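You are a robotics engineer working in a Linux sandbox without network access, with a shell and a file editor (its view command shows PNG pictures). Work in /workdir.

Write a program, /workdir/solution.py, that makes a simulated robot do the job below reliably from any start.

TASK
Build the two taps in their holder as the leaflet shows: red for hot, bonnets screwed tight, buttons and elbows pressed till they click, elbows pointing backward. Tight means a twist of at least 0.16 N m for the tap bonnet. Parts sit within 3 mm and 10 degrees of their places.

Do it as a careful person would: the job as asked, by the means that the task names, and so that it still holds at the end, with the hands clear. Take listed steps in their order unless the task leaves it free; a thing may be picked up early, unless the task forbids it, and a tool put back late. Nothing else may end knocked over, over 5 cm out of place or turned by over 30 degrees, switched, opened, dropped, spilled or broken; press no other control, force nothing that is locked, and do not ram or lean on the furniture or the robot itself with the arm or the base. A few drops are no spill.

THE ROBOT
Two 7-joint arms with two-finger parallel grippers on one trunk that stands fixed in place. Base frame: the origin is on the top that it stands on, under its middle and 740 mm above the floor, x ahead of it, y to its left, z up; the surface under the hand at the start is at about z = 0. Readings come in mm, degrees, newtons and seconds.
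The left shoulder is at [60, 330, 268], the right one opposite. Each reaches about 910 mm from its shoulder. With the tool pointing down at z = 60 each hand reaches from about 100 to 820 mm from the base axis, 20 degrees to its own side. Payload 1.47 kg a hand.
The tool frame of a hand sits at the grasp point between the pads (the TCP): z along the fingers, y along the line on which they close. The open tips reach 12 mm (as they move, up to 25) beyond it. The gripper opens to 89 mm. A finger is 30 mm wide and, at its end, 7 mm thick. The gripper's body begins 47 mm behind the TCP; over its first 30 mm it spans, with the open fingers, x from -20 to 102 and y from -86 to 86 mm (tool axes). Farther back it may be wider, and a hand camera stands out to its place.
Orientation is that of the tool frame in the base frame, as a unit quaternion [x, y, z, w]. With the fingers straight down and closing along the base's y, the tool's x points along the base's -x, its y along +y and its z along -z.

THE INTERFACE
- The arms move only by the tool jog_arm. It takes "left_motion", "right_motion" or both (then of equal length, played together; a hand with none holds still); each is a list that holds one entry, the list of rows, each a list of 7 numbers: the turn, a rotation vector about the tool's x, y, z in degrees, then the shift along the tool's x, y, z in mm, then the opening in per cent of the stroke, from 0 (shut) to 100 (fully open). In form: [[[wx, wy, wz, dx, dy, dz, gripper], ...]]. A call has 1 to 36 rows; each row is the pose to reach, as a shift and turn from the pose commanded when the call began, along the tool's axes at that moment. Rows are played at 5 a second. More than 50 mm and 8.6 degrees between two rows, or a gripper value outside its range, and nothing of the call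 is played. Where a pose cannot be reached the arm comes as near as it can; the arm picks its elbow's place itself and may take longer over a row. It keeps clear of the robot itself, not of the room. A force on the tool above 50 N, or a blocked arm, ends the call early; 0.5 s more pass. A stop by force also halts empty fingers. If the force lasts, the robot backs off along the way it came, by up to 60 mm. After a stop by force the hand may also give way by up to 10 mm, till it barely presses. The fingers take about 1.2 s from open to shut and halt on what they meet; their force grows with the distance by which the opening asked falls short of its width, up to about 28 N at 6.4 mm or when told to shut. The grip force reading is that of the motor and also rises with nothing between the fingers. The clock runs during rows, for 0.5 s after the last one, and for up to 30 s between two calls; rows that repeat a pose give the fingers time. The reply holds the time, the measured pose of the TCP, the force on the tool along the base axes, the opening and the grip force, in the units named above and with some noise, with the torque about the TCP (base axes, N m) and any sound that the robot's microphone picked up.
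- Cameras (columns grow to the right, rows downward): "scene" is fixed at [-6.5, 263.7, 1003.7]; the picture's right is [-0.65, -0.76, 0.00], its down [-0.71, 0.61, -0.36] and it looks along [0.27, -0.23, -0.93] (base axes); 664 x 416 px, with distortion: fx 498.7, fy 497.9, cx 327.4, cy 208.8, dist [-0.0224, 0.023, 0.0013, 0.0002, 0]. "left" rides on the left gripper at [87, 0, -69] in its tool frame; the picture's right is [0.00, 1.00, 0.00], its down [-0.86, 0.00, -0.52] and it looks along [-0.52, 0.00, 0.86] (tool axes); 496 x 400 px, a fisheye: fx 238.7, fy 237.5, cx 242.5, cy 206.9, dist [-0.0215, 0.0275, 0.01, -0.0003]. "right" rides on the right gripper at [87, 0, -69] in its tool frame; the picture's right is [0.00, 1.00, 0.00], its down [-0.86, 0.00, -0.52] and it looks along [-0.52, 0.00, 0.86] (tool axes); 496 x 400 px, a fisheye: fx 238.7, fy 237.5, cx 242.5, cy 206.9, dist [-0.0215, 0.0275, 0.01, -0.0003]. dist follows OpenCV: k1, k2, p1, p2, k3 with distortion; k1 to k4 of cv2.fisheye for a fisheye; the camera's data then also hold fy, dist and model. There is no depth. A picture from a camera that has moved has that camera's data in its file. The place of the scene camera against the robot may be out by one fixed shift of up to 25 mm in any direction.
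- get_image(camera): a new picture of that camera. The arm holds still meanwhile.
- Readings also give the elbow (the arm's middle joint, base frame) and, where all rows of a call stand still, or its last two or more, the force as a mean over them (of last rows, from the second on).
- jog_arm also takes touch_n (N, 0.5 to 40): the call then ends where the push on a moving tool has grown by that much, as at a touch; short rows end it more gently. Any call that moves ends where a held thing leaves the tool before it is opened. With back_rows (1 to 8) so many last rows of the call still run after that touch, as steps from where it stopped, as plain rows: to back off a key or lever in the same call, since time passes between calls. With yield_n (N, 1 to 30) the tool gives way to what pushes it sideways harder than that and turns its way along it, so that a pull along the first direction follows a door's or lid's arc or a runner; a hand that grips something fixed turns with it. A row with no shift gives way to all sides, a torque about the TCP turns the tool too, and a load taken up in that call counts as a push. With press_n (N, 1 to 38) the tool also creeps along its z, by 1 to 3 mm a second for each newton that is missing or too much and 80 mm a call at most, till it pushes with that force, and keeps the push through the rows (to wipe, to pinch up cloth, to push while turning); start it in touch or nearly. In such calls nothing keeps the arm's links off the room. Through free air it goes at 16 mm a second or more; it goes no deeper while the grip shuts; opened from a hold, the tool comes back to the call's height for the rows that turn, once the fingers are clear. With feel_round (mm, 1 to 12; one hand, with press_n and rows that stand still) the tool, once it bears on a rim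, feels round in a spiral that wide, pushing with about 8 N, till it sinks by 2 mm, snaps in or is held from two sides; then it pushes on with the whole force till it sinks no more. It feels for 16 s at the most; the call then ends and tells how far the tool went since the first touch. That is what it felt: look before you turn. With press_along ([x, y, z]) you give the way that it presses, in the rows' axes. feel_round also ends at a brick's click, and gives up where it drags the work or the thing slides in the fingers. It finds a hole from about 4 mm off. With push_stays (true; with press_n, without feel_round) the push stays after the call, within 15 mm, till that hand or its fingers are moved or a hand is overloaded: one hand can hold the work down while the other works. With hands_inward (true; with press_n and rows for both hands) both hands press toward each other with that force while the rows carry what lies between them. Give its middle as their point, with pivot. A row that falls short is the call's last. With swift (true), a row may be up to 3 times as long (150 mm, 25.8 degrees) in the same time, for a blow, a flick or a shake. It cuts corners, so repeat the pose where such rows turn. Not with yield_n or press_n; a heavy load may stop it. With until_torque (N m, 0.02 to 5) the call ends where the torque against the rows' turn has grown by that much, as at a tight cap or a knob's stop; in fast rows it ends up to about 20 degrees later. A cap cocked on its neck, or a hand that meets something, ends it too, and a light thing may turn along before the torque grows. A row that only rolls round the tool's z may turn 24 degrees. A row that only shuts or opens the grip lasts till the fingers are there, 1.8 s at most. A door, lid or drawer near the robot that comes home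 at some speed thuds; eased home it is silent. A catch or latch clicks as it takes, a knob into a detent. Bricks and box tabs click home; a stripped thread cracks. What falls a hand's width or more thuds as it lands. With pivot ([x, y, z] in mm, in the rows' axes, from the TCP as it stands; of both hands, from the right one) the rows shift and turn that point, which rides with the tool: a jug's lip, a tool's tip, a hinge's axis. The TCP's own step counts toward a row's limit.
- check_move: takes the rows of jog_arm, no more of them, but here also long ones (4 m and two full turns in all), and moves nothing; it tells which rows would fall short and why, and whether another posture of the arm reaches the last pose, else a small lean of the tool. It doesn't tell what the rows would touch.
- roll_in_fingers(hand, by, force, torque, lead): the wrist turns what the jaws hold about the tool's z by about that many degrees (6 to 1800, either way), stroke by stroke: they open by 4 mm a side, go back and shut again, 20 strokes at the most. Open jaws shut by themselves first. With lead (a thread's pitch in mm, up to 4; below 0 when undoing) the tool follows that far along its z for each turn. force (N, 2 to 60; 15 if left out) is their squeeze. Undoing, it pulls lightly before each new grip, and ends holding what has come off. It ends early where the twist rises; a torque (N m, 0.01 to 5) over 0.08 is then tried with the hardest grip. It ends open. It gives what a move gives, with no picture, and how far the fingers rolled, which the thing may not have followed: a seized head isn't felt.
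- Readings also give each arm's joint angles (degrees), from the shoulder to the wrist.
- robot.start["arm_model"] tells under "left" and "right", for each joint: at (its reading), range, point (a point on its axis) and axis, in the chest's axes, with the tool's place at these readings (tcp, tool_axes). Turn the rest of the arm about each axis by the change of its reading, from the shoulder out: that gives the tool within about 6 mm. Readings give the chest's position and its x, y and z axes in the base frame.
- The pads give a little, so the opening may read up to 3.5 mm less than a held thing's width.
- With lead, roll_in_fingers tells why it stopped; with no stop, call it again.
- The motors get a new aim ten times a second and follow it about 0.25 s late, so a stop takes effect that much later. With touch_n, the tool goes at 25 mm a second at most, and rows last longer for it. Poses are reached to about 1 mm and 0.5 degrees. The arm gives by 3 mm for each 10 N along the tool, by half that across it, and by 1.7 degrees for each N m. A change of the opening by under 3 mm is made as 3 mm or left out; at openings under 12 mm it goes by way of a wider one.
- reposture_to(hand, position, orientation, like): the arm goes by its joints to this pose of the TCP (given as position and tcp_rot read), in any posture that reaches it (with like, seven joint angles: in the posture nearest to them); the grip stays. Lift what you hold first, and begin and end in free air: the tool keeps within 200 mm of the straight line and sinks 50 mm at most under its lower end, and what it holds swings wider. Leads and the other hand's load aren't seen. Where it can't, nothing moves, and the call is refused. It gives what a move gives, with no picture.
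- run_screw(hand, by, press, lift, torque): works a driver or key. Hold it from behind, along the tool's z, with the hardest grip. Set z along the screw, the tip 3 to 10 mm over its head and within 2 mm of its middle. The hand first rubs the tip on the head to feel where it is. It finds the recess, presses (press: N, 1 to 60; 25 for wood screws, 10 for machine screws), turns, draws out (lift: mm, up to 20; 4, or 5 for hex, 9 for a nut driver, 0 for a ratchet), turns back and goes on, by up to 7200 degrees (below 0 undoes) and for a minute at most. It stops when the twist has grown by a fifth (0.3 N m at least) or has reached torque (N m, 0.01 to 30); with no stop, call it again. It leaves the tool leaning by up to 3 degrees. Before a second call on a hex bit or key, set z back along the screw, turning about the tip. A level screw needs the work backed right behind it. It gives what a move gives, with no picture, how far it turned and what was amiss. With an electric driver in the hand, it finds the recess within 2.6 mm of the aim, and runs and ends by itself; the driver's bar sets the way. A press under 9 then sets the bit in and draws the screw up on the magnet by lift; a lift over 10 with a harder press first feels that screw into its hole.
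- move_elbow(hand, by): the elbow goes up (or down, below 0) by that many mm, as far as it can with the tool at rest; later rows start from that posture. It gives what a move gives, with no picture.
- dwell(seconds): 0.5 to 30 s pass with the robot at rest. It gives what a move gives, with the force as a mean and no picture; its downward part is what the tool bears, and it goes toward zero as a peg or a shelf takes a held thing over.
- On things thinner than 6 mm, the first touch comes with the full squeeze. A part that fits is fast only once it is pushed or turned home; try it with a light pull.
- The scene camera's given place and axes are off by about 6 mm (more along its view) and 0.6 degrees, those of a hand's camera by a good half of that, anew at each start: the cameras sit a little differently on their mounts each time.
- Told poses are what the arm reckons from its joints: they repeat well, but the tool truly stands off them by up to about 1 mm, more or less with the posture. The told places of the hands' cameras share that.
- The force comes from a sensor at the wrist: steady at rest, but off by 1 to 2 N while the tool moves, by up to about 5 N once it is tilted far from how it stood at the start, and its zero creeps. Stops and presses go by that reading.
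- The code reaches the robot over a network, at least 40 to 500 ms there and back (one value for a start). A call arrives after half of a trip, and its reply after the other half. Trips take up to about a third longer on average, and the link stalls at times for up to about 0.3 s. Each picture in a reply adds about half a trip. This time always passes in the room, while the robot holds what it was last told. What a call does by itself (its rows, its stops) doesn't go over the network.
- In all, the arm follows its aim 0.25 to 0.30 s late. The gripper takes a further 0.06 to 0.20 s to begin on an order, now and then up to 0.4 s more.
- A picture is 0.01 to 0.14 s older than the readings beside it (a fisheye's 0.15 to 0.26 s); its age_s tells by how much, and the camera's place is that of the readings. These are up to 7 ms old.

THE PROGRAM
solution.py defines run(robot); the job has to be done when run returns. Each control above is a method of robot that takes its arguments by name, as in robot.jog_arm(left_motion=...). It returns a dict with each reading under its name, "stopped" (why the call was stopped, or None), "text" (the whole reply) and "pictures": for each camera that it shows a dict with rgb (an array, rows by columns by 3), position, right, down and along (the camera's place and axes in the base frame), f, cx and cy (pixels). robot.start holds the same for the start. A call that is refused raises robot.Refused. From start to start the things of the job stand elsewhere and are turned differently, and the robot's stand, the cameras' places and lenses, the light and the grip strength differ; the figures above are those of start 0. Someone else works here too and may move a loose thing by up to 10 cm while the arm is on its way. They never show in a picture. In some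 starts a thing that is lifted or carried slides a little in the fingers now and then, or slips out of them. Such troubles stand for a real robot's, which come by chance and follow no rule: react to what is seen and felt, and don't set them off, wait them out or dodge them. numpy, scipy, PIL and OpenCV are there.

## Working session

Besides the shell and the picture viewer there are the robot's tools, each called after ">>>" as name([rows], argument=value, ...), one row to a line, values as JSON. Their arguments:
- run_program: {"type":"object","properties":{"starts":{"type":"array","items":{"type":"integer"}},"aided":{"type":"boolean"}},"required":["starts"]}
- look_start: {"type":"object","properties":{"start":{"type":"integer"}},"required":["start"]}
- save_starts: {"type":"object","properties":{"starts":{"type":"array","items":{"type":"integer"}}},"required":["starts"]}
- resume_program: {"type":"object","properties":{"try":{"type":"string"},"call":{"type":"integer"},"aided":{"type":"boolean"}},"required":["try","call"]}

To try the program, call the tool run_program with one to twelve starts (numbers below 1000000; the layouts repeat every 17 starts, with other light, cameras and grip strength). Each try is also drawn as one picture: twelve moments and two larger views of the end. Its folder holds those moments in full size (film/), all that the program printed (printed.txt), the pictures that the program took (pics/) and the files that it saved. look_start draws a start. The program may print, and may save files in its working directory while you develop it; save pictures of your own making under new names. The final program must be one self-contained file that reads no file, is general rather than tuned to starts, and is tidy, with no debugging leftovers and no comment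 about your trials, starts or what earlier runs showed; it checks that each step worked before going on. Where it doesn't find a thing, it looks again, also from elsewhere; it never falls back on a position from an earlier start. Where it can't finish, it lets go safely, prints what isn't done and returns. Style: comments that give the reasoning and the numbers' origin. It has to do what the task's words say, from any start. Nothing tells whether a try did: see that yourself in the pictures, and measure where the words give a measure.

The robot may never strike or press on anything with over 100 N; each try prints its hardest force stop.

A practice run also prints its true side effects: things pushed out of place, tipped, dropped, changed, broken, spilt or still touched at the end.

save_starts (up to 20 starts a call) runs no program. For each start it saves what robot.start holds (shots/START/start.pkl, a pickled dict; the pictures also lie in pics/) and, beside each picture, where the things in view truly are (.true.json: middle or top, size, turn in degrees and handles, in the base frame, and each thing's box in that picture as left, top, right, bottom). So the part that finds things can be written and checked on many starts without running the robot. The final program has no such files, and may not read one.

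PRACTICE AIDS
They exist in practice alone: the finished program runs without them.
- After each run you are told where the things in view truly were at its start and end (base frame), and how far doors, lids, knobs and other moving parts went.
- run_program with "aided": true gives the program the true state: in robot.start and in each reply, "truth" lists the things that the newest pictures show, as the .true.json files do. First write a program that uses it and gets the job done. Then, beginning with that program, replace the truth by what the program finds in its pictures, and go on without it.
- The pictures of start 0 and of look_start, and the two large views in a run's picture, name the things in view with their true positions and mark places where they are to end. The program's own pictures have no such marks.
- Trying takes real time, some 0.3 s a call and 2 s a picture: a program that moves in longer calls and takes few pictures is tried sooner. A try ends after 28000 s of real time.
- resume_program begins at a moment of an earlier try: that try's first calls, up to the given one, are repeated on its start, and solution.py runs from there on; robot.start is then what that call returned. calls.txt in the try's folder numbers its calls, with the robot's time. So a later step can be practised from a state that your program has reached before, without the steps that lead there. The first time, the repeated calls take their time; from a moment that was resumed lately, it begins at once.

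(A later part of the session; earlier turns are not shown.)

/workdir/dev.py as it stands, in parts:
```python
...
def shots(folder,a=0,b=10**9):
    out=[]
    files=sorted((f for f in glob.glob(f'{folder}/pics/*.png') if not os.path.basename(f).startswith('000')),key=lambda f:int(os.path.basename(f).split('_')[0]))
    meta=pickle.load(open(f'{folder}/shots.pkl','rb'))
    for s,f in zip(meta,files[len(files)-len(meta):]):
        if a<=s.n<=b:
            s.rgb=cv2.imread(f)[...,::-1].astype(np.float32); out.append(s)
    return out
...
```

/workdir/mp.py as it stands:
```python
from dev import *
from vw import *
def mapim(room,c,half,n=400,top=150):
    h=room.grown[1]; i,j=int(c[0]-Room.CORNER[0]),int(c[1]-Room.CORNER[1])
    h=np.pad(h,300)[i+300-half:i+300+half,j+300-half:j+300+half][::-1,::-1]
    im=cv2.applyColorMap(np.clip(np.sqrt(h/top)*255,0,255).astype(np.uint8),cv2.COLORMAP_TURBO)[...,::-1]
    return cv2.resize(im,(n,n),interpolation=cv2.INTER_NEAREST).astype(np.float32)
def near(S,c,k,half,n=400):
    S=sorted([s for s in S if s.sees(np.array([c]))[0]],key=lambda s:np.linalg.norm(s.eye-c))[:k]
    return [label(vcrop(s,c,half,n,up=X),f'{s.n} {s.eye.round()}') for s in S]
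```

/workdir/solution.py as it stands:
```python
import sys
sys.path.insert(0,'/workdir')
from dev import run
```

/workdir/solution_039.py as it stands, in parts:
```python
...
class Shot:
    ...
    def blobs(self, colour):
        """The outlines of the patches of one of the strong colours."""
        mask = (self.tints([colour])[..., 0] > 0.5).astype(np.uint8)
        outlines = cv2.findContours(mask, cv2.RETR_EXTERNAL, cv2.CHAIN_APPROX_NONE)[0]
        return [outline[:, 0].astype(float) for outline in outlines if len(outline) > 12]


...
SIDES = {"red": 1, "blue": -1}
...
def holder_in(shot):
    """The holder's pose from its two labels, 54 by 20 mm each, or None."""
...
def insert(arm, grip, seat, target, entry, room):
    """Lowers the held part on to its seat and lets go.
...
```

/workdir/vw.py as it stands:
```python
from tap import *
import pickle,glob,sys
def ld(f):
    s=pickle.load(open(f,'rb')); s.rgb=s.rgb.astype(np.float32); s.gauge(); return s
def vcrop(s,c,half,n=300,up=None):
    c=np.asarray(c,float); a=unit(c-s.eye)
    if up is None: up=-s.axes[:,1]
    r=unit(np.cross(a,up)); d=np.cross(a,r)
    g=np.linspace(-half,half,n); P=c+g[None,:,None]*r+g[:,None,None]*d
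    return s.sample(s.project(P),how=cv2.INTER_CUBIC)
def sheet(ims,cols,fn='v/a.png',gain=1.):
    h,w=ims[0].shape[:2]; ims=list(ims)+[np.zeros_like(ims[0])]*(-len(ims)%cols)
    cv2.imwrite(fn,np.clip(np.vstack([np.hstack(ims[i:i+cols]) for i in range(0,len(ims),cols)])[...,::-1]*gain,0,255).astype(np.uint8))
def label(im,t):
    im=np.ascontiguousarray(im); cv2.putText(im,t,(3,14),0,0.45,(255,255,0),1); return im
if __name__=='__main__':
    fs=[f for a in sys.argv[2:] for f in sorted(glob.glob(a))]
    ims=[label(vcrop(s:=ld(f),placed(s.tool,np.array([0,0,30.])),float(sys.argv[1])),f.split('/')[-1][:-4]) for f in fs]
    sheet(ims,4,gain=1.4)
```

>>> run_program(starts=[408,409,410,411,412,413,414,415,416,417,418,419])

```text
start 408: the program ran to its end; ended at 2201 s after 1357 calls; force stops 0; side effects: none; picture: runs/049_start408/film.png
truly, at the start (base frame, mm): tap block middle [203.0, -344.0, 28.0], turned 94.0 degrees; valve seal middle [216.0, 341.0, 12.0], turned 96.0 degrees; red plunger middle [99.0, 248.0, 6.0], turned -95.0 degrees; spring middle [286.0, 367.0, 13.0], turned 94.0 degrees; brass washer middle [275.0, 285.0, 16.0], turned -90.0 degrees; valve seal middle [275.0, -133.0, 6.0], turned 34.0 degrees; blue plunger middle [318.0, 146.0, 23.0], turned 180.0 degrees; spring middle [257.0, 195.0, 13.0], turned 178.0 degrees; brass washer middle [275.0, 225.0, 16.0], turned -90.0 degrees; tap bonnet middle [311.0, -78.0, 12.0], turned -127.0 degrees; red push button middle [171.0, 428.0, 7.0], turned -128.0 degrees; red hose elbow middle [29.0, -223.0, 8.0], turned 50.0 degrees; tap bonnet middle [305.0, 97.0, 12.0], turned -52.0 degrees; blue push button middle [94.0, 98.0, 7.0], turned -105.0 degrees; blue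 hose elbow middle [409.0, -289.0, 8.0], turned 11.0 degrees; box of gloves middle [533.0, 315.0, 28.0], turned -89.0 degrees
truly, at the end (base frame, mm): tap block middle [220.0, 30.0, 38.0], turned -91.0 degrees; red plunger middle [199.0, 72.0, 73.0], turned -87.0 degrees; blue plunger middle [198.0, -12.0, 73.0], turned 149.0 degrees; brass washer middle [198.0, -11.0, 72.0], turned -88.0 degrees; tap bonnet middle [197.0, -12.0, 68.0], turned -113.0 degrees; red push button middle [199.0, 72.0, 95.0], turned -114.0 degrees; red hose elbow middle [256.0, 71.0, 64.0], turned -90.0 degrees; tap bonnet middle [198.0, 72.0, 68.0], turned -62.0 degrees; blue push button middle [198.0, -12.0, 95.0], turned -121.0 degrees; blue hose elbow middle [255.0, -12.0, 64.0], turned -88.0 degrees; filter housing middle [263.0, 492.0, 58.0], turned -90.0 degrees; filter housing middle [358.0, 492.0, 58.0], turned -90.0 degrees; filter housing middle [168.0, 492.0, 58.0], turned -90.0 degrees; black cartridge middle [308.0, 582.0, 35.0], turned -90.0 degrees; green cartridge middle [233.0, 582.0, 35.0], turned -90.0 degrees; white cartridge middle [158.0, 582.0, 35.0], turned -90.0 degrees
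Both taps are built.

start 409: the program ran to its end; ended at 2699 s after 1547 calls; force stops 0; side effects: none; picture: runs/049_start409/film.png
truly, at the start (base frame, mm): tap block middle [242.0, -196.0, 28.0], turned 63.0 degrees; valve seal middle [491.0, 382.0, 6.0], turned 63.0 degrees; red plunger middle [556.0, 248.0, 23.0], turned 177.0 degrees; spring middle [424.0, 110.0, 7.0], turned 156.0 degrees; brass washer middle [358.0, 284.0, 16.0], turned -90.0 degrees; valve seal middle [302.0, 411.0, 6.0], turned -68.0 degrees; blue plunger middle [439.0, 211.0, 29.0], turned -27.0 degrees; spring middle [404.0, 38.0, 7.0], turned -146.0 degrees; brass washer middle [358.0, 224.0, 16.0], turned -90.0 degrees; tap bonnet middle [220.0, -63.0, 12.0], turned -132.0 degrees; red push button middle [433.0, -64.0, 7.0], turned 37.0 degrees; red hose elbow middle [419.0, -207.0, 8.0], turned -111.0 degrees; tap bonnet middle [351.0, -253.0, 12.0], turned 124.0 degrees; blue push button middle [447.0, 379.0, 11.0], turned 120.0 degrees; blue hose elbow middle [211.0, -305.0, 8.0], turned 41.0 degrees; tap leaflet middle [591.0, -9.0, 133.0], turned -90.0 degrees
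truly, at the end (base frame, mm): tap block middle [320.0, 31.0, 38.0], turned -90.0 degrees; red plunger middle [298.0, 73.0, 73.0], turned 130.0 degrees; tap bonnet middle [298.0, 73.0, 68.0], turned -131.0 degrees; red push button middle [298.0, 73.0, 95.0], turned 53.0 degrees; red hose elbow middle [356.0, 73.0, 64.0], turned -88.0 degrees; tap bonnet middle [298.0, -11.0, 68.0], turned 170.0 degrees; blue push button middle [298.0, -12.0, 95.0], turned 60.0 degrees; blue hose elbow middle [356.0, -11.0, 64.0], turned -86.0 degrees; filter housing middle [268.0, 492.0, 58.0], turned -90.0 degrees; filter housing middle [363.0, 492.0, 58.0], turned -90.0 degrees; white cartridge middle [258.0, 582.0, 35.0], turned -90.0 degrees; green cartridge middle [333.0, 582.0, 35.0], turned -90.0 degrees; filter housing middle [458.0, 492.0, 58.0], turned -90.0 degrees; black cartridge middle [408.0, 582.0, 35.0], turned -90.0 degrees; filter base middle [308.0, 810.0, 29.0], turned -90.0 degrees; parts board middle [331.0, 285.0, 7.0], turned -90.0 degrees
The red tap's spring: it is no longer where it was seen.
The red tap's washer: it slipped out of the fingers.
The red tap's washer: the fingers shut to 5.1 mm, which is not the washer.
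The red tap's washer: it slipped out of the fingers.
The red tap's washer: no way was found to take it to its place.
The red tap's washer: the fingers shut to 0.0 mm, which is not the washer.
The red tap's washer: the fingers shut to 0.0 mm, which is not the washer.
The red tap's washer: the fingers shut to 0.0 mm, which is not the washer.
The red tap's washer: the fingers shut to 0.0 mm, which is not the washer.
Both taps are built.

start 410: the program ran to its end; ended at 1928 s after 1252 calls; force stops 0; side effects: none; picture: runs/049_start410/film.png
truly, at the start (base frame, mm): tap block middle [176.0, -136.0, 28.0], turned 108.0 degrees; valve seal middle [202.0, 184.0, 6.0], turned -103.0 degrees; red plunger middle [89.0, 232.0, 23.0], turned -114.0 degrees; spring middle [321.0, 321.0, 13.0], turned 69.0 degrees; brass washer middle [375.0, 285.0, 16.0], turned -90.0 degrees; valve seal middle [416.0, 212.0, 12.0], turned -103.0 degrees; blue plunger middle [132.0, 92.0, 23.0], turned -48.0 degrees; spring middle [301.0, 395.0, 6.0], turned 6.0 degrees; brass washer middle [375.0, 225.0, 16.0], turned -90.0 degrees; tap bonnet middle [397.0, -197.0, 12.0], turned 127.0 degrees; red push button middle [510.0, 262.0, 7.0], turned -34.0 degrees; red hose elbow middle [316.0, -160.0, 8.0], turned 163.0 degrees; tap bonnet middle [246.0, -324.0, 12.0], turned -154.0 degrees; blue push button middle [363.0, 418.0, 7.0], turned 170.0 degrees; blue hose elbow middle [413.0, -14.0, 8.0], turned 44.0 degrees; tap leaflet middle [614.0, -28.0, 133.0], turned -88.0 degrees
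truly, at the end (base frame, mm): tap block middle [320.0, 31.0, 38.0], turned -90.0 degrees; tap bonnet middle [298.0, 73.0, 68.0], turned 156.0 degrees; red push button middle [298.0, 73.0, 95.0], turned -65.0 degrees; red hose elbow middle [356.0, 73.0, 64.0], turned -87.0 degrees; tap bonnet middle [298.0, -11.0, 68.0], turned -122.0 degrees; blue push button middle [298.0, -11.0, 95.0], turned 140.0 degrees; blue hose elbow middle [356.0, -11.0, 64.0], turned -86.0 degrees; filter housing middle [268.0, 492.0, 58.0], turned -90.0 degrees; filter housing middle [363.0, 492.0, 58.0], turned -90.0 degrees; green cartridge middle [333.0, 582.0, 35.0], turned -90.0 degrees; filter housing middle [458.0, 492.0, 58.0], turned -90.0 degrees; black cartridge middle [408.0, 582.0, 35.0], turned -90.0 degrees; parts board middle [348.0, 285.0, 7.0], turned -90.0 degrees
Both taps are built.

start 411: the program ran to its end; ended at 2073 s after 1259 calls; force stops 0; side effects: none; picture: runs/049_start411/film.png
truly, at the start (base frame, mm): tap block middle [201.0, -121.0, 28.0], turned 179.0 degrees; valve seal middle [161.0, 312.0, 6.0], turned 104.0 degrees; red plunger middle [431.0, 327.0, 29.0], turned -31.0 degrees; spring middle [256.0, 279.0, 13.0], turned -71.0 degrees; brass washer middle [375.0, 285.0, 16.0], turned -90.0 degrees; valve seal middle [427.0, 47.0, 6.0], turned -100.0 degrees; blue plunger middle [145.0, 86.0, 23.0], turned 102.0 degrees; spring middle [354.0, -100.0, 7.0], turned -178.0 degrees; brass washer middle [375.0, 225.0, 16.0], turned -90.0 degrees; tap bonnet middle [363.0, -170.0, 12.0], turned 49.0 degrees; red push button middle [369.0, 179.0, 10.0], turned 44.0 degrees; red hose elbow middle [471.0, -276.0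, 8.0], turned -119.0 degrees; tap bonnet middle [536.0, -218.0, 12.0], turned 5.0 degrees; blue push button middle [483.0, 301.0, 7.0], turned 72.0 degrees; blue hose elbow middle [401.0, -349.0, 8.0], turned -137.0 degrees; tap leaflet middle [603.0, 38.0, 133.0], turned -85.0 degrees
truly, at the end (base frame, mm): tap block middle [320.0, 30.0, 38.0], turned -90.0 degrees; tap bonnet middle [298.0, 72.0, 68.0], turned 78.0 degrees; red push button middle [299.0, 72.0, 95.0], turned 47.0 degrees; red hose elbow middle [356.0, 71.0, 64.0], turned -90.0 degrees; tap bonnet middle [298.0, -12.0, 68.0], turned 41.0 degrees; blue push button middle [298.0, -13.0, 95.0], turned 25.0 degrees; blue hose elbow middle [356.0, -12.0, 64.0], turned -89.0 degrees; filter housing middle [268.0, 492.0, 58.0], turned -90.0 degrees; filter housing middle [363.0, 492.0, 58.0], turned -90.0 degrees; white cartridge middle [258.0, 582.0, 35.0], turned -90.0 degrees; green cartridge middle [333.0, 582.0, 35.0], turned -90.0 degrees; filter housing middle [458.0, 492.0, 58.0], turned -90.0 degrees; black cartridge middle [408.0, 582.0, 35.0], turned -90.0 degrees; flow knob middle [433.0, 647.0, 8.0], turned -90.0 degrees; check valve middle [433.0, 700.0, 9.0], turned -90.0 degrees; filter base middle [308.0, 810.0, 29.0], turned -90.0 degrees
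Both taps are built.

start 412: the program ran to its end; ended at 2562 s after 1332 calls; force stops 0; side effects: none; picture: runs/049_start412/film.png
truly, at the start (base frame, mm): tap block middle [195.0, -229.0, 28.0], turned 56.0 degrees; valve seal middle [62.0, 430.0, 6.0], turned -59.0 degrees; red plunger middle [570.0, 296.0, 23.0], turned 97.0 degrees; spring middle [491.0, 295.0, 7.0], turned 32.0 degrees; brass washer middle [311.0, 324.0, 16.0], turned -84.0 degrees; valve seal middle [131.0, 92.0, 6.0], turned -120.0 degrees; blue plunger middle [403.0, 169.0, 23.0], turned -147.0 degrees; spring middle [287.0, 457.0, 7.0], turned 65.0 degrees; brass washer middle [317.0, 265.0, 16.0], turned -84.0 degrees; tap bonnet middle [76.0, 65.0, 12.0], turned 64.0 degrees; red push button middle [73.0, 190.0, 7.0], turned -140.0 degrees; red hose elbow middle [389.0, 35.0, 8.0], turned -121.0 degrees; tap bonnet middle [283.0, -23.0, 12.0], turned -29.0 degrees; blue push button middle [226.0, 268.0, 13.0], turned 29.0 degrees; blue hose elbow middle [120.0, -14.0, 8.0], turned -164.0 degrees; tap leaflet middle [558.0, 28.0, 133.0], turned -93.0 degrees
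truly, at the end (base frame, mm): tap block middle [270.0, 80.0, 38.0], turned -90.0 degrees; tap bonnet middle [248.0, 38.0, 68.0], turned 37.0 degrees; red push button middle [248.0, 121.0, 95.0], turned -111.0 degrees; red hose elbow middle [306.0, 122.0, 64.0], turned -89.0 degrees; tap bonnet middle [248.0, 122.0, 68.0], turned -13.0 degrees; blue push button middle [248.0, 38.0, 95.0], turned 13.0 degrees; blue hose elbow middle [306.0, 37.0, 64.0], turned -94.0 degrees; filter housing middle [313.0, 542.0, 58.0], turned -90.0 degrees; filter housing middle [218.0, 542.0, 58.0], turned -90.0 degrees; filter housing middle [408.0, 542.0, 58.0], turned -90.0 degrees; green cartridge middle [283.0, 632.0, 35.0], turned -90.0 degrees; white cartridge middle [208.0, 632.0, 35.0], turned -90.0 degrees; black cartridge middle [358.0, 632.0, 35.0], turned -90.0 degrees; flow knob middle [383.0, 697.0, 8.0], turned -90.0 degrees; parts board middle [284.0, 321.0, 7.0], turned -84.0 degrees; check valve middle [383.0, 750.0, 9.0], turned -90.0 degrees
The blue tap's spring: it is no longer where it was seen.
Both taps are built.

start 413: the program ran to its end; ended at 1856 s after 1280 calls; force stops 0; side effects: none; picture: runs/049_start413/film.png
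truly, at the start (base frame, mm): tap block middle [402.0, -325.0, 28.0], turned 75.0 degrees; valve seal middle [426.0, 136.0, 6.0], turned -66.0 degrees; red plunger middle [212.0, 79.0, 23.0], turned 58.0 degrees; spring middle [441.0, 219.0, 13.0], turned -130.0 degrees; brass washer middle [375.0, 285.0, 16.0], turned -90.0 degrees; valve seal middle [215.0, 2.0, 6.0], turned 161.0 degrees; blue plunger middle [486.0, 406.0, 23.0], turned 3.0 degrees; spring middle [403.0, 422.0, 7.0], turned -3.0 degrees; brass washer middle [375.0, 225.0, 16.0], turned -90.0 degrees; tap bonnet middle [150.0, 37.0, 12.0], turned -44.0 degrees; red push button middle [288.0, 173.0, 7.0], turned -68.0 degrees; red hose elbow middle [119.0, -163.0, 8.0], turned 84.0 degrees; tap bonnet middle [289.0, -191.0, 12.0], turned 138.0 degrees; blue push button middle [164.0, 277.0, 7.0], turned 107.0 degrees; blue hose elbow middle [404.0, -30.0, 8.0], turned 149.0 degrees; tap leaflet middle [580.0, 29.0, 133.0], turned -92.0 degrees
truly, at the end (base frame, mm): tap block middle [320.0, 31.0, 38.0], turned -90.0 degrees; red plunger middle [298.0, 72.0, 73.0], turned 71.0 degrees; tap bonnet middle [298.0, -11.0, 68.0], turned -26.0 degrees; red push button middle [298.0, 72.0, 95.0], turned -81.0 degrees; red hose elbow middle [356.0, 73.0, 64.0], turned -90.0 degrees; tap bonnet middle [298.0, 73.0, 68.0], turned 154.0 degrees; blue push button middle [299.0, -11.0, 95.0], turned 78.0 degrees; blue hose elbow middle [356.0, -11.0, 64.0], turned -87.0 degrees; filter housing middle [268.0, 492.0, 58.0], turned -90.0 degrees; filter housing middle [363.0, 492.0, 58.0], turned -90.0 degrees; white cartridge middle [258.0, 582.0, 35.0], turned -90.0 degrees; green cartridge middle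 [333.0, 582.0, 35.0], turned -90.0 degrees; filter housing middle [458.0, 492.0, 58.0], turned -90.0 degrees; black cartridge middle [408.0, 582.0, 35.0], turned -90.0 degrees; flow knob middle [433.0, 647.0, 8.0], turned -90.0 degrees; check valve middle [433.0, 700.0, 9.0], turned -90.0 degrees
Both taps are built.

start 414: the program ran to its end; ended at 2031 s after 1277 calls; force stops 0; side effects: none; picture: runs/049_start414/film.png
truly, at the start (base frame, mm): tap block middle [240.0, -308.0, 28.0], turned -150.0 degrees; valve seal middle [128.0, 168.0, 6.0], turned 108.0 degrees; red plunger middle [492.0, 304.0, 23.0], turned -44.0 degrees; spring middle [122.0, 134.0, 7.0], turned 103.0 degrees; brass washer middle [396.0, 176.0, 16.0], turned -89.0 degrees; valve seal middle [460.0, -113.0, 6.0], turned 103.0 degrees; blue plunger middle [242.0, 50.0, 23.0], turned -103.0 degrees; spring middle [109.0, 88.0, 7.0], turned 108.0 degrees; brass washer middle [397.0, 116.0, 16.0], turned -89.0 degrees; tap bonnet middle [289.0, -484.0, 12.0], turned -31.0 degrees; red push button middle [356.0, 87.0, 13.0], turned -12.0 degrees; red hose elbow middle [462.0, -226.0, 8.0], turned -92.0 degrees; tap bonnet middle [186.0, -67.0, 12.0], turned 74.0 degrees; blue push button middle [447.0, -21.0, 7.0], turned 90.0 degrees; blue hose elbow middle [362.0, -181.0, 8.0], turned -69.0 degrees; tap leaflet middle [620.0, -127.0, 133.0], turned -89.0 degrees
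truly, at the end (base frame, mm): tap block middle [320.0, -70.0, 38.0], turned -90.0 degrees; tap bonnet middle [298.0, -112.0, 68.0], turned 43.0 degrees; red push button middle [299.0, -29.0, 95.0], turned -25.0 degrees; red hose elbow middle [356.0, -29.0, 64.0], turned -91.0 degrees; tap bonnet middle [298.0, -28.0, 68.0], turned 64.0 degrees; blue push button middle [298.0, -112.0, 95.0], turned 105.0 degrees; blue hose elbow middle [356.0, -112.0, 64.0], turned -89.0 degrees; white cartridge middle [258.0, 482.0, 35.0], turned -90.0 degrees; filter housing middle [268.0, 392.0, 58.0], turned -90.0 degrees; green cartridge middle [333.0, 482.0, 35.0], turned -90.0 degrees; filter housing middle [363.0, 392.0, 58.0], turned -90.0 degrees; black cartridge middle [408.0, 482.0, 35.0], turned -90.0 degrees; filter base middle [308.0, 710.0, 29.0], turned -90.0 degrees
Both taps are built.

start 415: the program ran to its end; ended at 1881 s after 1231 calls; force stops 0; side effects: none; picture: runs/049_start415/film.png
truly, at the start (base frame, mm): tap block middle [386.0, -120.0, 28.0], turned -104.0 degrees; valve seal middle [438.0, 118.0, 6.0], turned -48.0 degrees; red plunger middle [506.0, 374.0, 23.0], turned 96.0 degrees; spring middle [193.0, 235.0, 7.0], turned -64.0 degrees; brass washer middle [375.0, 285.0, 16.0], turned -90.0 degrees; valve seal middle [284.0, -109.0, 6.0], turned -34.0 degrees; blue plunger middle [345.0, 415.0, 23.0], turned -144.0 degrees; spring middle [220.0, 102.0, 7.0], turned -17.0 degrees; brass washer middle [375.0, 225.0, 16.0], turned -90.0 degrees; tap bonnet middle [577.0, -318.0, 12.0], turned 111.0 degrees; red push button middle [179.0, 174.0, 7.0], turned 165.0 degrees; red hose elbow middle [289.0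, -210.0, 8.0], turned -2.0 degrees; tap bonnet middle [312.0, -403.0, 12.0], turned 176.0 degrees; blue push button middle [249.0, 358.0, 13.0], turned -166.0 degrees; blue hose elbow middle [462.0, -352.0, 8.0], turned 86.0 degrees; tap leaflet middle [601.0, -30.0, 133.0], turned -96.0 degrees
truly, at the end (base frame, mm): tap block middle [320.0, 30.0, 38.0], turned -90.0 degrees; tap bonnet middle [297.0, -12.0, 68.0], turned 164.0 degrees; red push button middle [298.0, 73.0, 95.0], turned 149.0 degrees; red hose elbow middle [355.0, 72.0, 64.0], turned -90.0 degrees; tap bonnet middle [297.0, 72.0, 68.0], turned -109.0 degrees; blue push button middle [298.0, -11.0, 95.0], turned 176.0 degrees; blue hose elbow middle [355.0, -12.0, 64.0], turned -90.0 degrees; filter housing middle [268.0, 492.0, 58.0], turned -90.0 degrees; filter housing middle [363.0, 492.0, 58.0], turned -90.0 degrees; green cartridge middle [333.0, 582.0, 35.0], turned -90.0 degrees; filter housing middle [458.0, 492.0, 58.0], turned -90.0 degrees; black cartridge middle [408.0, 582.0, 35.0], turned -90.0 degrees; parts board middle [348.0, 285.0, 7.0], turned -90.0 degrees
Both taps are built.

start 416: the program ran to its end; ended at 188 s after 144 calls; force stops 0; side effects: none; picture: runs/049_start416/film.png
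truly, at the start (base frame, mm): tap block middle [342.0, -110.0, 28.0], turned -165.0 degrees; valve seal middle [430.0, 26.0, 6.0], turned -160.0 degrees; red plunger middle [405.0, 428.0, 23.0], turned -152.0 degrees; spring middle [317.0, 207.0, 13.0], turned 58.0 degrees; brass washer middle [366.0, 278.0, 16.0], turned -92.0 degrees; valve seal middle [437.0, 291.0, 12.0], turned -66.0 degrees; blue plunger middle [197.0, 160.0, 23.0], turned 70.0 degrees; spring middle [337.0, 340.0, 13.0], turned -135.0 degrees; brass washer middle [365.0, 218.0, 16.0], turned -92.0 degrees; tap bonnet middle [249.0, -256.0, 12.0], turned 121.0 degrees; red push button middle [467.0, 95.0, 7.0], turned -20.0 degrees; red hose elbow middle [506.0, -258.0, 8.0], turned 70.0 degrees; tap bonnet middle [428.0, -238.0, 12.0], turned -103.0 degrees; blue push button middle [295.0, 388.0, 7.0], turned -90.0 degrees; blue hose elbow middle [338.0, -267.0, 8.0], turned -79.0 degrees; tap leaflet middle [613.0, 27.0, 133.0], turned -87.0 degrees
truly, at the end (base frame, mm): tap block middle [342.0, -110.0, 28.0], turned -165.0 degrees; valve seal middle [430.0, 26.0, 6.0], turned -160.0 degrees; red plunger middle [405.0, 428.0, 23.0], turned -152.0 degrees; spring middle [317.0, 207.0, 13.0], turned 58.0 degrees; brass washer middle [366.0, 278.0, 16.0], turned -92.0 degrees; valve seal middle [437.0, 291.0, 12.0], turned -66.0 degrees; blue plunger middle [197.0, 160.0, 23.0], turned 70.0 degrees; spring middle [337.0, 340.0, 13.0], turned -135.0 degrees; brass washer middle [365.0, 218.0, 16.0], turned -92.0 degrees; tap bonnet middle [249.0, -256.0, 12.0], turned 121.0 degrees; red push button middle [467.0, 95.0, 7.0], turned -20.0 degrees; red hose elbow middle [506.0, -258.0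, 8.0], turned 70.0 degrees; tap bonnet middle [428.0, -238.0, 12.0], turned -103.0 degrees; blue push button middle [295.0, 388.0, 7.0], turned -90.0 degrees; blue hose elbow middle [338.0, -267.0, 8.0], turned -79.0 degrees; filter housing middle [268.0, 492.0, 58.0], turned -90.0 degrees
Stopped: the right camera saw the holder's labels in too few pictures. Not done: block (white), seal (red), seal (blue), plunger (red), plunger (blue), spring (red), spring (blue), washer (red), washer (blue), bonnet (red), bonnet (blue), button (red), button (blue), elbow (red), elbow (blue)

start 417: the program ran to its end; ended at 1933 s after 1201 calls; force stops 0; side effects: none; picture: runs/049_start417/film.png
truly, at the start (base frame, mm): tap block middle [193.0, -71.0, 28.0], turned -7.0 degrees; valve seal middle [421.0, 101.0, 6.0], turned 75.0 degrees; red plunger middle [210.0, 273.0, 23.0], turned 88.0 degrees; spring middle [73.0, 189.0, 7.0], turned 158.0 degrees; brass washer middle [375.0, 385.0, 16.0], turned -90.0 degrees; valve seal middle [399.0, 471.0, 12.0], turned -118.0 degrees; blue plunger middle [239.0, 192.0, 23.0], turned 96.0 degrees; spring middle [435.0, 145.0, 7.0], turned -98.0 degrees; brass washer middle [375.0, 325.0, 16.0], turned -90.0 degrees; tap bonnet middle [362.0, -99.0, 12.0], turned -15.0 degrees; red push button middle [443.0, 219.0, 7.0], turned -177.0 degrees; red hose elbow middle [385.0, -10.0, 8.0], turned -75.0 degrees; tap bonnet middle [212.0, -204.0, 12.0], turned 74.0 degrees; blue push button middle [487.0, 466.0, 7.0], turned 124.0 degrees; blue hose elbow middle [225.0, 87.0, 8.0], turned 31.0 degrees; tap leaflet middle [595.0, 98.0, 133.0], turned -88.0 degrees
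truly, at the end (base frame, mm): tap block middle [320.0, 131.0, 38.0], turned -90.0 degrees; red plunger middle [299.0, 172.0, 73.0], turned 58.0 degrees; tap bonnet middle [298.0, 173.0, 68.0], turned 13.0 degrees; red push button middle [299.0, 172.0, 95.0], turned 168.0 degrees; red hose elbow middle [356.0, 172.0, 64.0], turned -91.0 degrees; tap bonnet middle [298.0, 89.0, 68.0], turned 106.0 degrees; blue push button middle [299.0, 88.0, 95.0], turned 64.0 degrees; blue hose elbow middle [356.0, 89.0, 64.0], turned -90.0 degrees; filter housing middle [268.0, 592.0, 58.0], turned -90.0 degrees; filter housing middle [363.0, 592.0, 58.0], turned -90.0 degrees; filter housing middle [458.0, 592.0, 58.0], turned -90.0 degrees; white cartridge middle [258.0, 682.0, 35.0], turned -90.0 degrees; green cartridge middle [333.0, 682.0, 35.0], turned -90.0 degrees; parts board middle [348.0, 385.0, 7.0], turned -90.0 degrees
The red tap's spring: it is no longer where it was seen.
Both taps are built.

start 418: the program ran to its end; ended at 2446 s after 1302 calls; force stops 0; side effects: none; picture: runs/049_start418/film.png
truly, at the start (base frame, mm): tap block middle [274.0, -363.0, 28.0], turned -36.0 degrees; valve seal middle [224.0, 245.0, 12.0], turned -134.0 degrees; red plunger middle [485.0, 144.0, 23.0], turned -95.0 degrees; spring middle [120.0, 100.0, 7.0], turned -64.0 degrees; brass washer middle [325.0, 285.0, 16.0], turned -90.0 degrees; valve seal middle [177.0, 372.0, 9.0], turned -88.0 degrees; blue plunger middle [592.0, 217.0, 23.0], turned -61.0 degrees; spring middle [343.0, 99.0, 7.0], turned 87.0 degrees; brass washer middle [325.0, 225.0, 16.0], turned -90.0 degrees; tap bonnet middle [169.0, 68.0, 12.0], turned -58.0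 degrees; red push button middle [92.0, 425.0, 7.0], turned -30.0 degrees; red hose elbow middle [316.0, -130.0, 8.0], turned -67.0 degrees; tap bonnet middle [113.0, -19.0, 12.0], turned 26.0 degrees; blue push button middle [29.0, 85.0, 7.0], turned -25.0 degrees; blue hose elbow middle [233.0, -198.0, 8.0], turned -157.0 degrees; tap leaflet middle [536.0, -103.0, 133.0], turned -90.0 degrees
truly, at the end (base frame, mm): tap block middle [270.0, 30.0, 38.0], turned -91.0 degrees; tap bonnet middle [248.0, 72.0, 68.0], turned -74.0 degrees; red push button middle [248.0, 71.0, 95.0], turned -91.0 degrees; red hose elbow middle [306.0, 71.0, 64.0], turned -89.0 degrees; tap bonnet middle [248.0, -12.0, 68.0], turned 13.0 degrees; blue push button middle [248.0, -12.0, 95.0], turned -85.0 degrees; blue hose elbow middle [306.0, -13.0, 64.0], turned -91.0 degrees; filter housing middle [313.0, 492.0, 58.0], turned -90.0 degrees; green cartridge middle [283.0, 582.0, 35.0], turned -90.0 degrees; filter housing middle [408.0, 492.0, 58.0], turned -90.0 degrees; black cartridge middle [358.0, 582.0, 35.0], turned -90.0 degrees; check valve middle [383.0, 700.0, 9.0], turned -90.0 degrees; filter base middle [258.0, 810.0, 29.0], turned -90.0 degrees; parts board middle [298.0, 285.0, 7.0], turned -90.0 degrees; box of labels middle [583.0, 525.0, 28.0], turned -87.0 degrees; top disc middle [383.0, 809.0, 8.0], turned -90.0 degrees
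The blue tap's seal: it is no longer where it was seen.
Both taps are built.

start 419: the program ran to its end; ended at 1881 s after 1265 calls; force stops 0; side effects: none; picture: runs/049_start419/film.png
truly, at the start (base frame, mm): tap block middle [288.0, -307.0, 28.0], turned 96.0 degrees; valve seal middle [265.0, 163.0, 6.0], turned 71.0 degrees; red plunger middle [560.0, 348.0, 23.0], turned -152.0 degrees; spring middle [408.0, 84.0, 7.0], turned 102.0 degrees; brass washer middle [325.0, 301.0, 16.0], turned -96.0 degrees; valve seal middle [251.0, 342.0, 12.0], turned -9.0 degrees; blue plunger middle [545.0, 271.0, 23.0], turned 48.0 degrees; spring middle [380.0, 315.0, 13.0], turned -94.0 degrees; brass washer middle [319.0, 241.0, 16.0], turned -96.0 degrees; tap bonnet middle [183.0, 60.0, 12.0], turned 157.0 degrees; red push button middle [188.0, 362.0, 11.0], turned 123.0 degrees; red hose elbow middle [302.0, -126.0, 8.0], turned 127.0 degrees; tap bonnet middle [430.0, -48.0, 12.0], turned -11.0 degrees; blue push button middle [227.0, 247.0, 13.0], turned -64.0 degrees; blue hose elbow middle [168.0, -92.0, 8.0], turned -123.0 degrees; tap leaflet middle [587.0, 26.0, 133.0], turned -93.0 degrees
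truly, at the end (base frame, mm): tap block middle [320.0, 31.0, 38.0], turned -90.0 degrees; red plunger middle [298.0, 72.0, 73.0], turned 158.0 degrees; tap bonnet middle [298.0, 73.0, 68.0], turned 174.0 degrees; red push button middle [298.0, 72.0, 95.0], turned 81.0 degrees; red hose elbow middle [356.0, 72.0, 64.0], turned -92.0 degrees; tap bonnet middle [298.0, -11.0, 68.0], turned 8.0 degrees; blue push button middle [298.0, -11.0, 95.0], turned -80.0 degrees; blue hose elbow middle [356.0, -11.0, 64.0], turned -87.0 degrees; filter housing middle [268.0, 492.0, 58.0], turned -90.0 degrees; filter housing middle [363.0, 492.0, 58.0], turned -90.0 degrees; green cartridge middle [333.0, 582.0, 35.0], turned -90.0 degrees; filter housing middle [458.0, 492.0, 58.0], turned -90.0 degrees; black cartridge middle [408.0, 582.0, 35.0], turned -90.0 degrees; parts board middle [298.0, 304.0, 7.0], turned -96.0 degrees
The blue tap's spring: it is no longer where it was seen.
Both taps are built.
```

```bash
cd /workdir; cp solution_039.py solution.py; cat runs/049_start416/log.txt | cut -c1-200; grep -c ELBOW runs/049_*/log.txt; cat > /tmp/t.py <<'EOF'
import sys; sys.path.insert(0,'/workdir')
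from mp import *
S=shots('runs/049_start416')
print([(s.n,s.side[0],holder_in(s) is not None) for s in S])
R=[s for s in S if s.side=='right'][-20:][:9]
sheet([label(s.rgb.copy(),str(s.n)) for s in R],3)
for s in R: print(s.n,s.cast, [len(s.blobs(c)) for c in SIDES])
EOF
python /tmp/t.py
```

```text
  94 TROUBLE in calibrate the right camera saw the holder's labels in too few pictures
 142 TROUBLE in calibrate the right camera saw the holder's labels in too few pictures
 144 END t188 cpu3
runs/049_start408/log.txt:28
runs/049_start409/log.txt:28
runs/049_start410/log.txt:20
runs/049_start411/log.txt:13
runs/049_start412/log.txt:20
runs/049_start413/log.txt:24
runs/049_start414/log.txt:3
runs/049_start415/log.txt:23
runs/049_start416/log.txt:0
runs/049_start417/log.txt:1
runs/049_start418/log.txt:12
runs/049_start419/log.txt:13
[(7, 'l', True), (10, 'l', True), (13, 'l', False), (16, 'l', False), (19, 'l', False), (22, 'l', False), (25, 'l', False), (28, 'l', True), (31, 'l', True), (34, 'l', True), (38, 'r', False), (41, 'r', False), (44, 'r', False), (47, 'r', False), (50, 'r', False), (53, 'r', False), (56, 'r', False), (59, 'r', False), (62, 'r', False), (65, 'r', False), (68, 'r', True), (71, 'r', False), (75, 'r', True), (78, 'r', False), (82, 'r', False), (85, 'r', False), (88, 'r', True), (91, 'r', False), (94, 'r', False), (98, 'r', False), (101, 'r', False), (104, 'r', False), (107, 'r', False), (110, 'r', True), (113, 'r', False), (116, 'r', False), (119, 'r', False), (122, 'r', True), (125, 'r', False), (128, 'r', False), (132, 'r', False), (135, 'r', False), (139, 'r', False), (142, 'r', True)]
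82 [0.9 1.  1.1] [4, 58]
85 [0.9 1.  1.1] [4, 67]
88 [0.9 1.  1.1] [1, 51]
91 [0.9 1.  1.1] [4, 27]
94 [0.9 1.  1.1] [3, 52]
98 [0.9 1.  1.1] [4, 69]
101 [0.9 1.  1.1] [6, 61]
104 [0.9 1.  1.1] [5, 47]
107 [0.9 1.  1.1] [3, 40]
```

View /workdir/v/a.png

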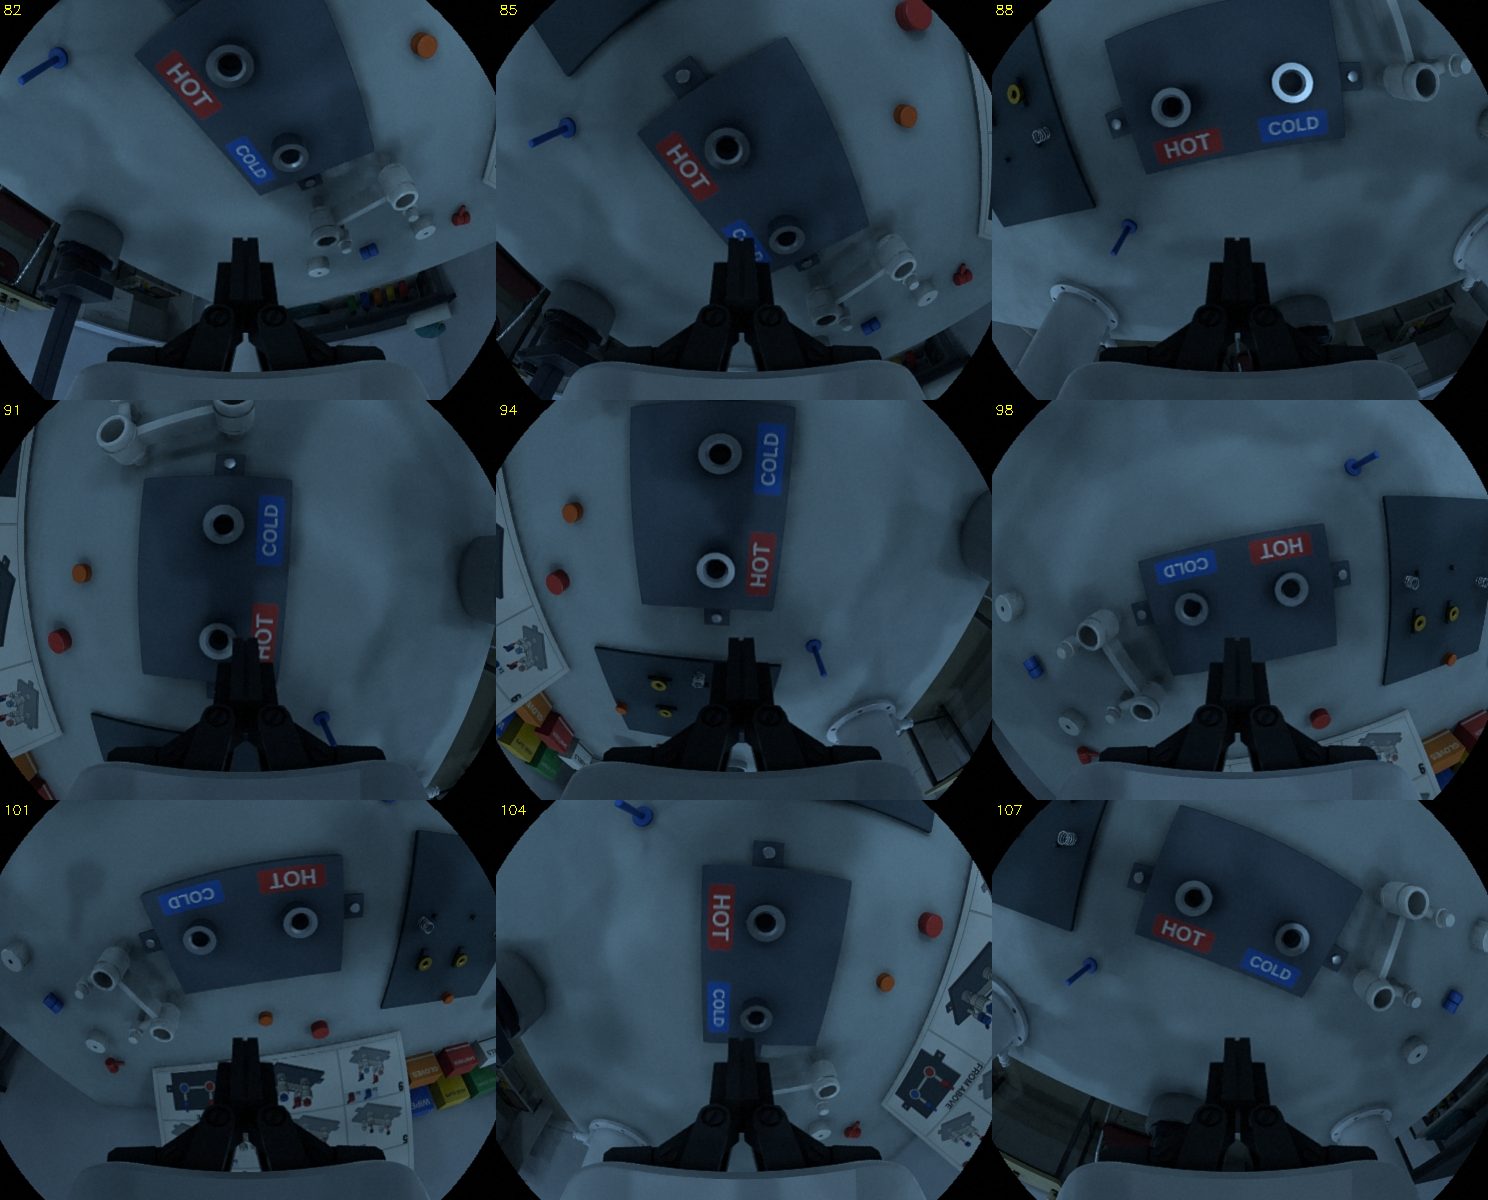

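```bash
cd /workdir; cat > casts.py <<'EOF'
import glob,cv2,numpy as np,os,sys,re
np.set_printoptions(precision=2,suppress=True,linewidth=200)
def gauge(f):
    rgb=cv2.imread(f)[...,::-1].astype(np.float32); seen=rgb[:220,60:-60][::4,::4].reshape(-1,3)+1
    return np.r_[np.median(seen/seen.mean(1,keepdims=True),0),np.median(seen.mean(1))]
rows=[]
if sys.argv[1]=='runs':
    done=set()
    for d in sorted(glob.glob('runs/0[34]*_start*')):
        s=d.split('start')[1]
        if s in done: continue
        for side in('left','right'):
            fs=sorted(glob.glob(f'{d}/pics/*_{side}.png'),key=lambda f:int(os.path.basename(f).split('_')[0]))[:11]
            if len(fs)>8: done.add(s); G=np.array([gauge(f) for f in fs]); rows.append((s+side[0],np.median(G[1:],0),G[0],G[1:,2].min(),G[1:,2].max()))
else:
    for d in sorted(glob.glob('shots/*')):
        for side in('left','right'):
            fs=glob.glob(f'{d}/pics/*{side}.png')
            if fs: g=gauge(fs[0]); rows.append((d[6:]+side[0],g,g,0,0))
print(len(rows))
for name,key in(('blue-red',lambda r:r[1][2]-r[1][0]),('green',lambda r:r[1][1]),('bright',lambda r:r[1][3])):
    R=sorted(rows,key=key); print(name)
    for r in R[:5]+R[-5:]: print('  ',r[0],r[1],*( (r[2],round(r[3],2),round(r[4],2)) if r[3] else ()))
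EOF
python casts.py runs; ls shots | wc -l
```

```text
168
blue-red
   339r [ 1.05  1.02  0.94 83.83] [ 1.04  1.02  0.94 86.  ] 0.93 0.94
   144l [ 1.03  1.02  0.94 87.  ] [ 1.03  1.02  0.94 82.33] 0.94 0.94
   138l [ 1.03  1.02  0.95 84.  ] [ 1.03  1.02  0.95 84.67] 0.95 0.95
   140r [ 1.03  1.02  0.95 85.67] [ 1.03  1.02  0.95 87.  ] 0.95 0.95
   339l [ 1.02  1.03  0.95 84.17] [ 1.02  1.03  0.95 75.67] 0.94 0.96
   152r [ 0.89  1.01  1.1  85.58] [ 0.89  1.01  1.1  89.  ] 1.09 1.1
   342l [  0.89   1.02   1.09 106.83] [  0.89   1.02   1.09 103.67] 1.09 1.09
   209l [ 0.89  1.02  1.09 92.5 ] [ 0.88  1.02  1.1  85.17] 1.09 1.1
   210l [ 0.88  1.02  1.09 88.33] [ 0.88  1.02  1.1  77.  ] 1.09 1.09
   416r [ 0.72  1.03  1.25 73.  ] [ 0.72  1.03  1.25 72.  ] 1.24 1.26
green
   139l [ 0.98  1.    1.02 96.17] [ 0.98  1.    1.02 82.33] 1.02 1.02
   414r [ 0.93  1.    1.07 80.33] [ 0.94  1.    1.06 77.67] 1.07 1.08
   309l [  0.91   1.     1.09 115.17] [  0.91   1.     1.09 116.67] 1.09 1.09
   414l [ 0.91  1.    1.09 84.17] [ 0.91  1.    1.09 85.  ] 1.09 1.09
   416l [ 0.95  1.    1.05 90.67] [ 0.95  1.    1.05 87.33] 1.05 1.05
   313l [ 0.98  1.04  0.98 77.17] [ 0.98  1.04  0.98 77.  ] 0.98 0.98
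   345l [  0.98   1.04   0.98 101.67] [  0.97   1.04   0.98 102.33] 0.97 0.98
   319l [ 0.94  1.04  1.02 93.5 ] [ 0.94  1.04  1.01 92.33] 1.02 1.02
   415l [ 0.95  1.05  1.   89.5 ] [ 0.95  1.05  1.01 75.67] 1.0 1.01
   418r [ 0.99  1.05  0.96 66.83] [ 0.99  1.05  0.96 67.67] 0.95 0.96
bright
   365r [ 0.98  1.03  0.98 63.83] [ 0.98  1.03  0.99 62.33] 0.98 0.99
   417r [ 0.92  1.04  1.05 65.92] [ 0.92  1.04  1.04 70.67] 1.04 1.05
   418r [ 0.99  1.05  0.96 66.83] [ 0.99  1.05  0.96 67.67] 0.95 0.96
   144r [ 0.99  1.03  0.98 71.33] [ 0.99  1.03  0.98 75.33] 0.98 0.99
   311r [ 0.96  1.02  1.02 71.83] [ 0.96  1.02  1.02 72.67] 1.02 1.02
   348l [  0.94   1.03   1.03 105.  ] [  0.94   1.03   1.03 112.  ] 1.03 1.03
   343l [  0.94   1.02   1.03 105.17] [ 0.94  1.02  1.03 92.67] 1.03 1.03
   342l [  0.89   1.02   1.09 106.83] [  0.89   1.02   1.09 103.67] 1.09 1.09
   309l [  0.91   1.     1.09 115.17] [  0.91   1.     1.09 116.67] 1.09 1.09
   419l [  0.96   1.02   1.02 115.83] [  0.96   1.02   1.02 102.33] 1.02 1.02
17
```

```bash
cd /workdir; grep -v ELBOW runs/049_start409/log.txt | sed -n '/==== 7 /,/==== 8 /p' | cut -c1-165
```

```text
 565 ==== 7 washer red t892 cpu91
 578  inspect left washer [358.  225.1  15.5] score 0.80 moved [ 0.3 -1.1  0.7] 
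 584    * jog_arm stopped in row 1 (left hand): the held thing left the tool; the comman  [0.0, 0.4, 0.2]
 584 TROUBLE in move it slipped out of the fingers
 598  inspect left washer [357.8 284.1  15.5] score 0.80 moved [0.4 0.  0.6] 
 607  let go at [ 61.6 252.5  16.8] F [ 0.1 -2.6  5.7] w 5.1
 608    fell short left [ 2.3  1.6 -4.3] at [360.5 282.7  44.3] [ 10.  -8.  -1. 163.   0.  26.   8.]
 610    fell short left [-2.3 -1.3  4.6] at [358.1 284.2  69.7] [ 10. -14.  -1. 162.  -1.  32.   9.]
 610 TROUBLE in pick the fingers shut to 5.1 mm, which is not the washer
 625  inspect left washer [357.7 233.1  15.5] score 0.39 moved [ 0.1  2.2 -0. ] 
 631    * jog_arm stopped in row 1 (left hand): the held thing left the tool; the comman  [-0.3, 0.3, 0.6]
 631 TROUBLE in move it slipped out of the fingers
 647  inspect left washer [358.9 278.5  15.5] score 0.32 moved [ 0.2  4.6 -7.3] 
 663  inspect right washer [359.  283.1   8.2] score 0.39 moved [ 2.8  0.3 -1.5] 
 663 TROUBLE in find no way was found to take it to its place
 680  inspect left washer [364.8 237.7   8.5] score 0.74 moved [-2.7 -0.1  4.2] 
 689  let go at [ 64. 207.  11.] F [-0.5  1.9  3.3] w 0.0
 692 TROUBLE in pick the fingers shut to 0.0 mm, which is not the washer
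 709  inspect left washer [359.1 278.9  15.5] score 0.29 moved [-0.3  3.6 -7.2] 
 726  inspect right washer [358.8 282.4   8.3] score 0.29 moved [ 2.7 -5.2  7.4] 
 736  let go at [ 62.8 246.6  12.7] F [-0.2 -0.3 -0.1] w 0.0
 739 TROUBLE in pick the fingers shut to 0.0 mm, which is not the washer
 755  inspect left washer [357.7 239.1  15.5] score 0.79 moved [-2.4 -1.7 -2.5] 
 763  let go at [ 57.2 206.1  11.1] F [1.7 1.2 2.2] w 0.0
 766 TROUBLE in pick the fingers shut to 0.0 mm, which is not the washer
 783  inspect left washer [361.6 268.4   8.5] score 0.80 moved [-0.3 -0.4  0.8] 
 792  let go at [ 62.6 238.2   7.5] F [-1.7  0.8  5. ] w 0.0
 795 TROUBLE in pick the fingers shut to 0.0 mm, which is not the washer
 813  inspect left washer [361.3 268.    9.3] score 0.83 moved [10.9  1.2 -0.1] 
 820  picked left lean 0 w 3.6 width 17.3 grip at [10.1  0.  23.7]
 830  in hand False w 17.3 lean 0 
 832  let go at [ 0.2 42.4 69.9] F [0.  0.  0.2] w 17.3
 849  look washer block [-0.1  0.6 10.1] [-0.1  0.2 -0.3] part [ 0.9 42.6 67.8] rot [-0.1 -2.5 -0.1] score 0.67  stem [ 0.3 42.8 95.5]
 849 ==== 8 washer blue t1339 cpu114
```

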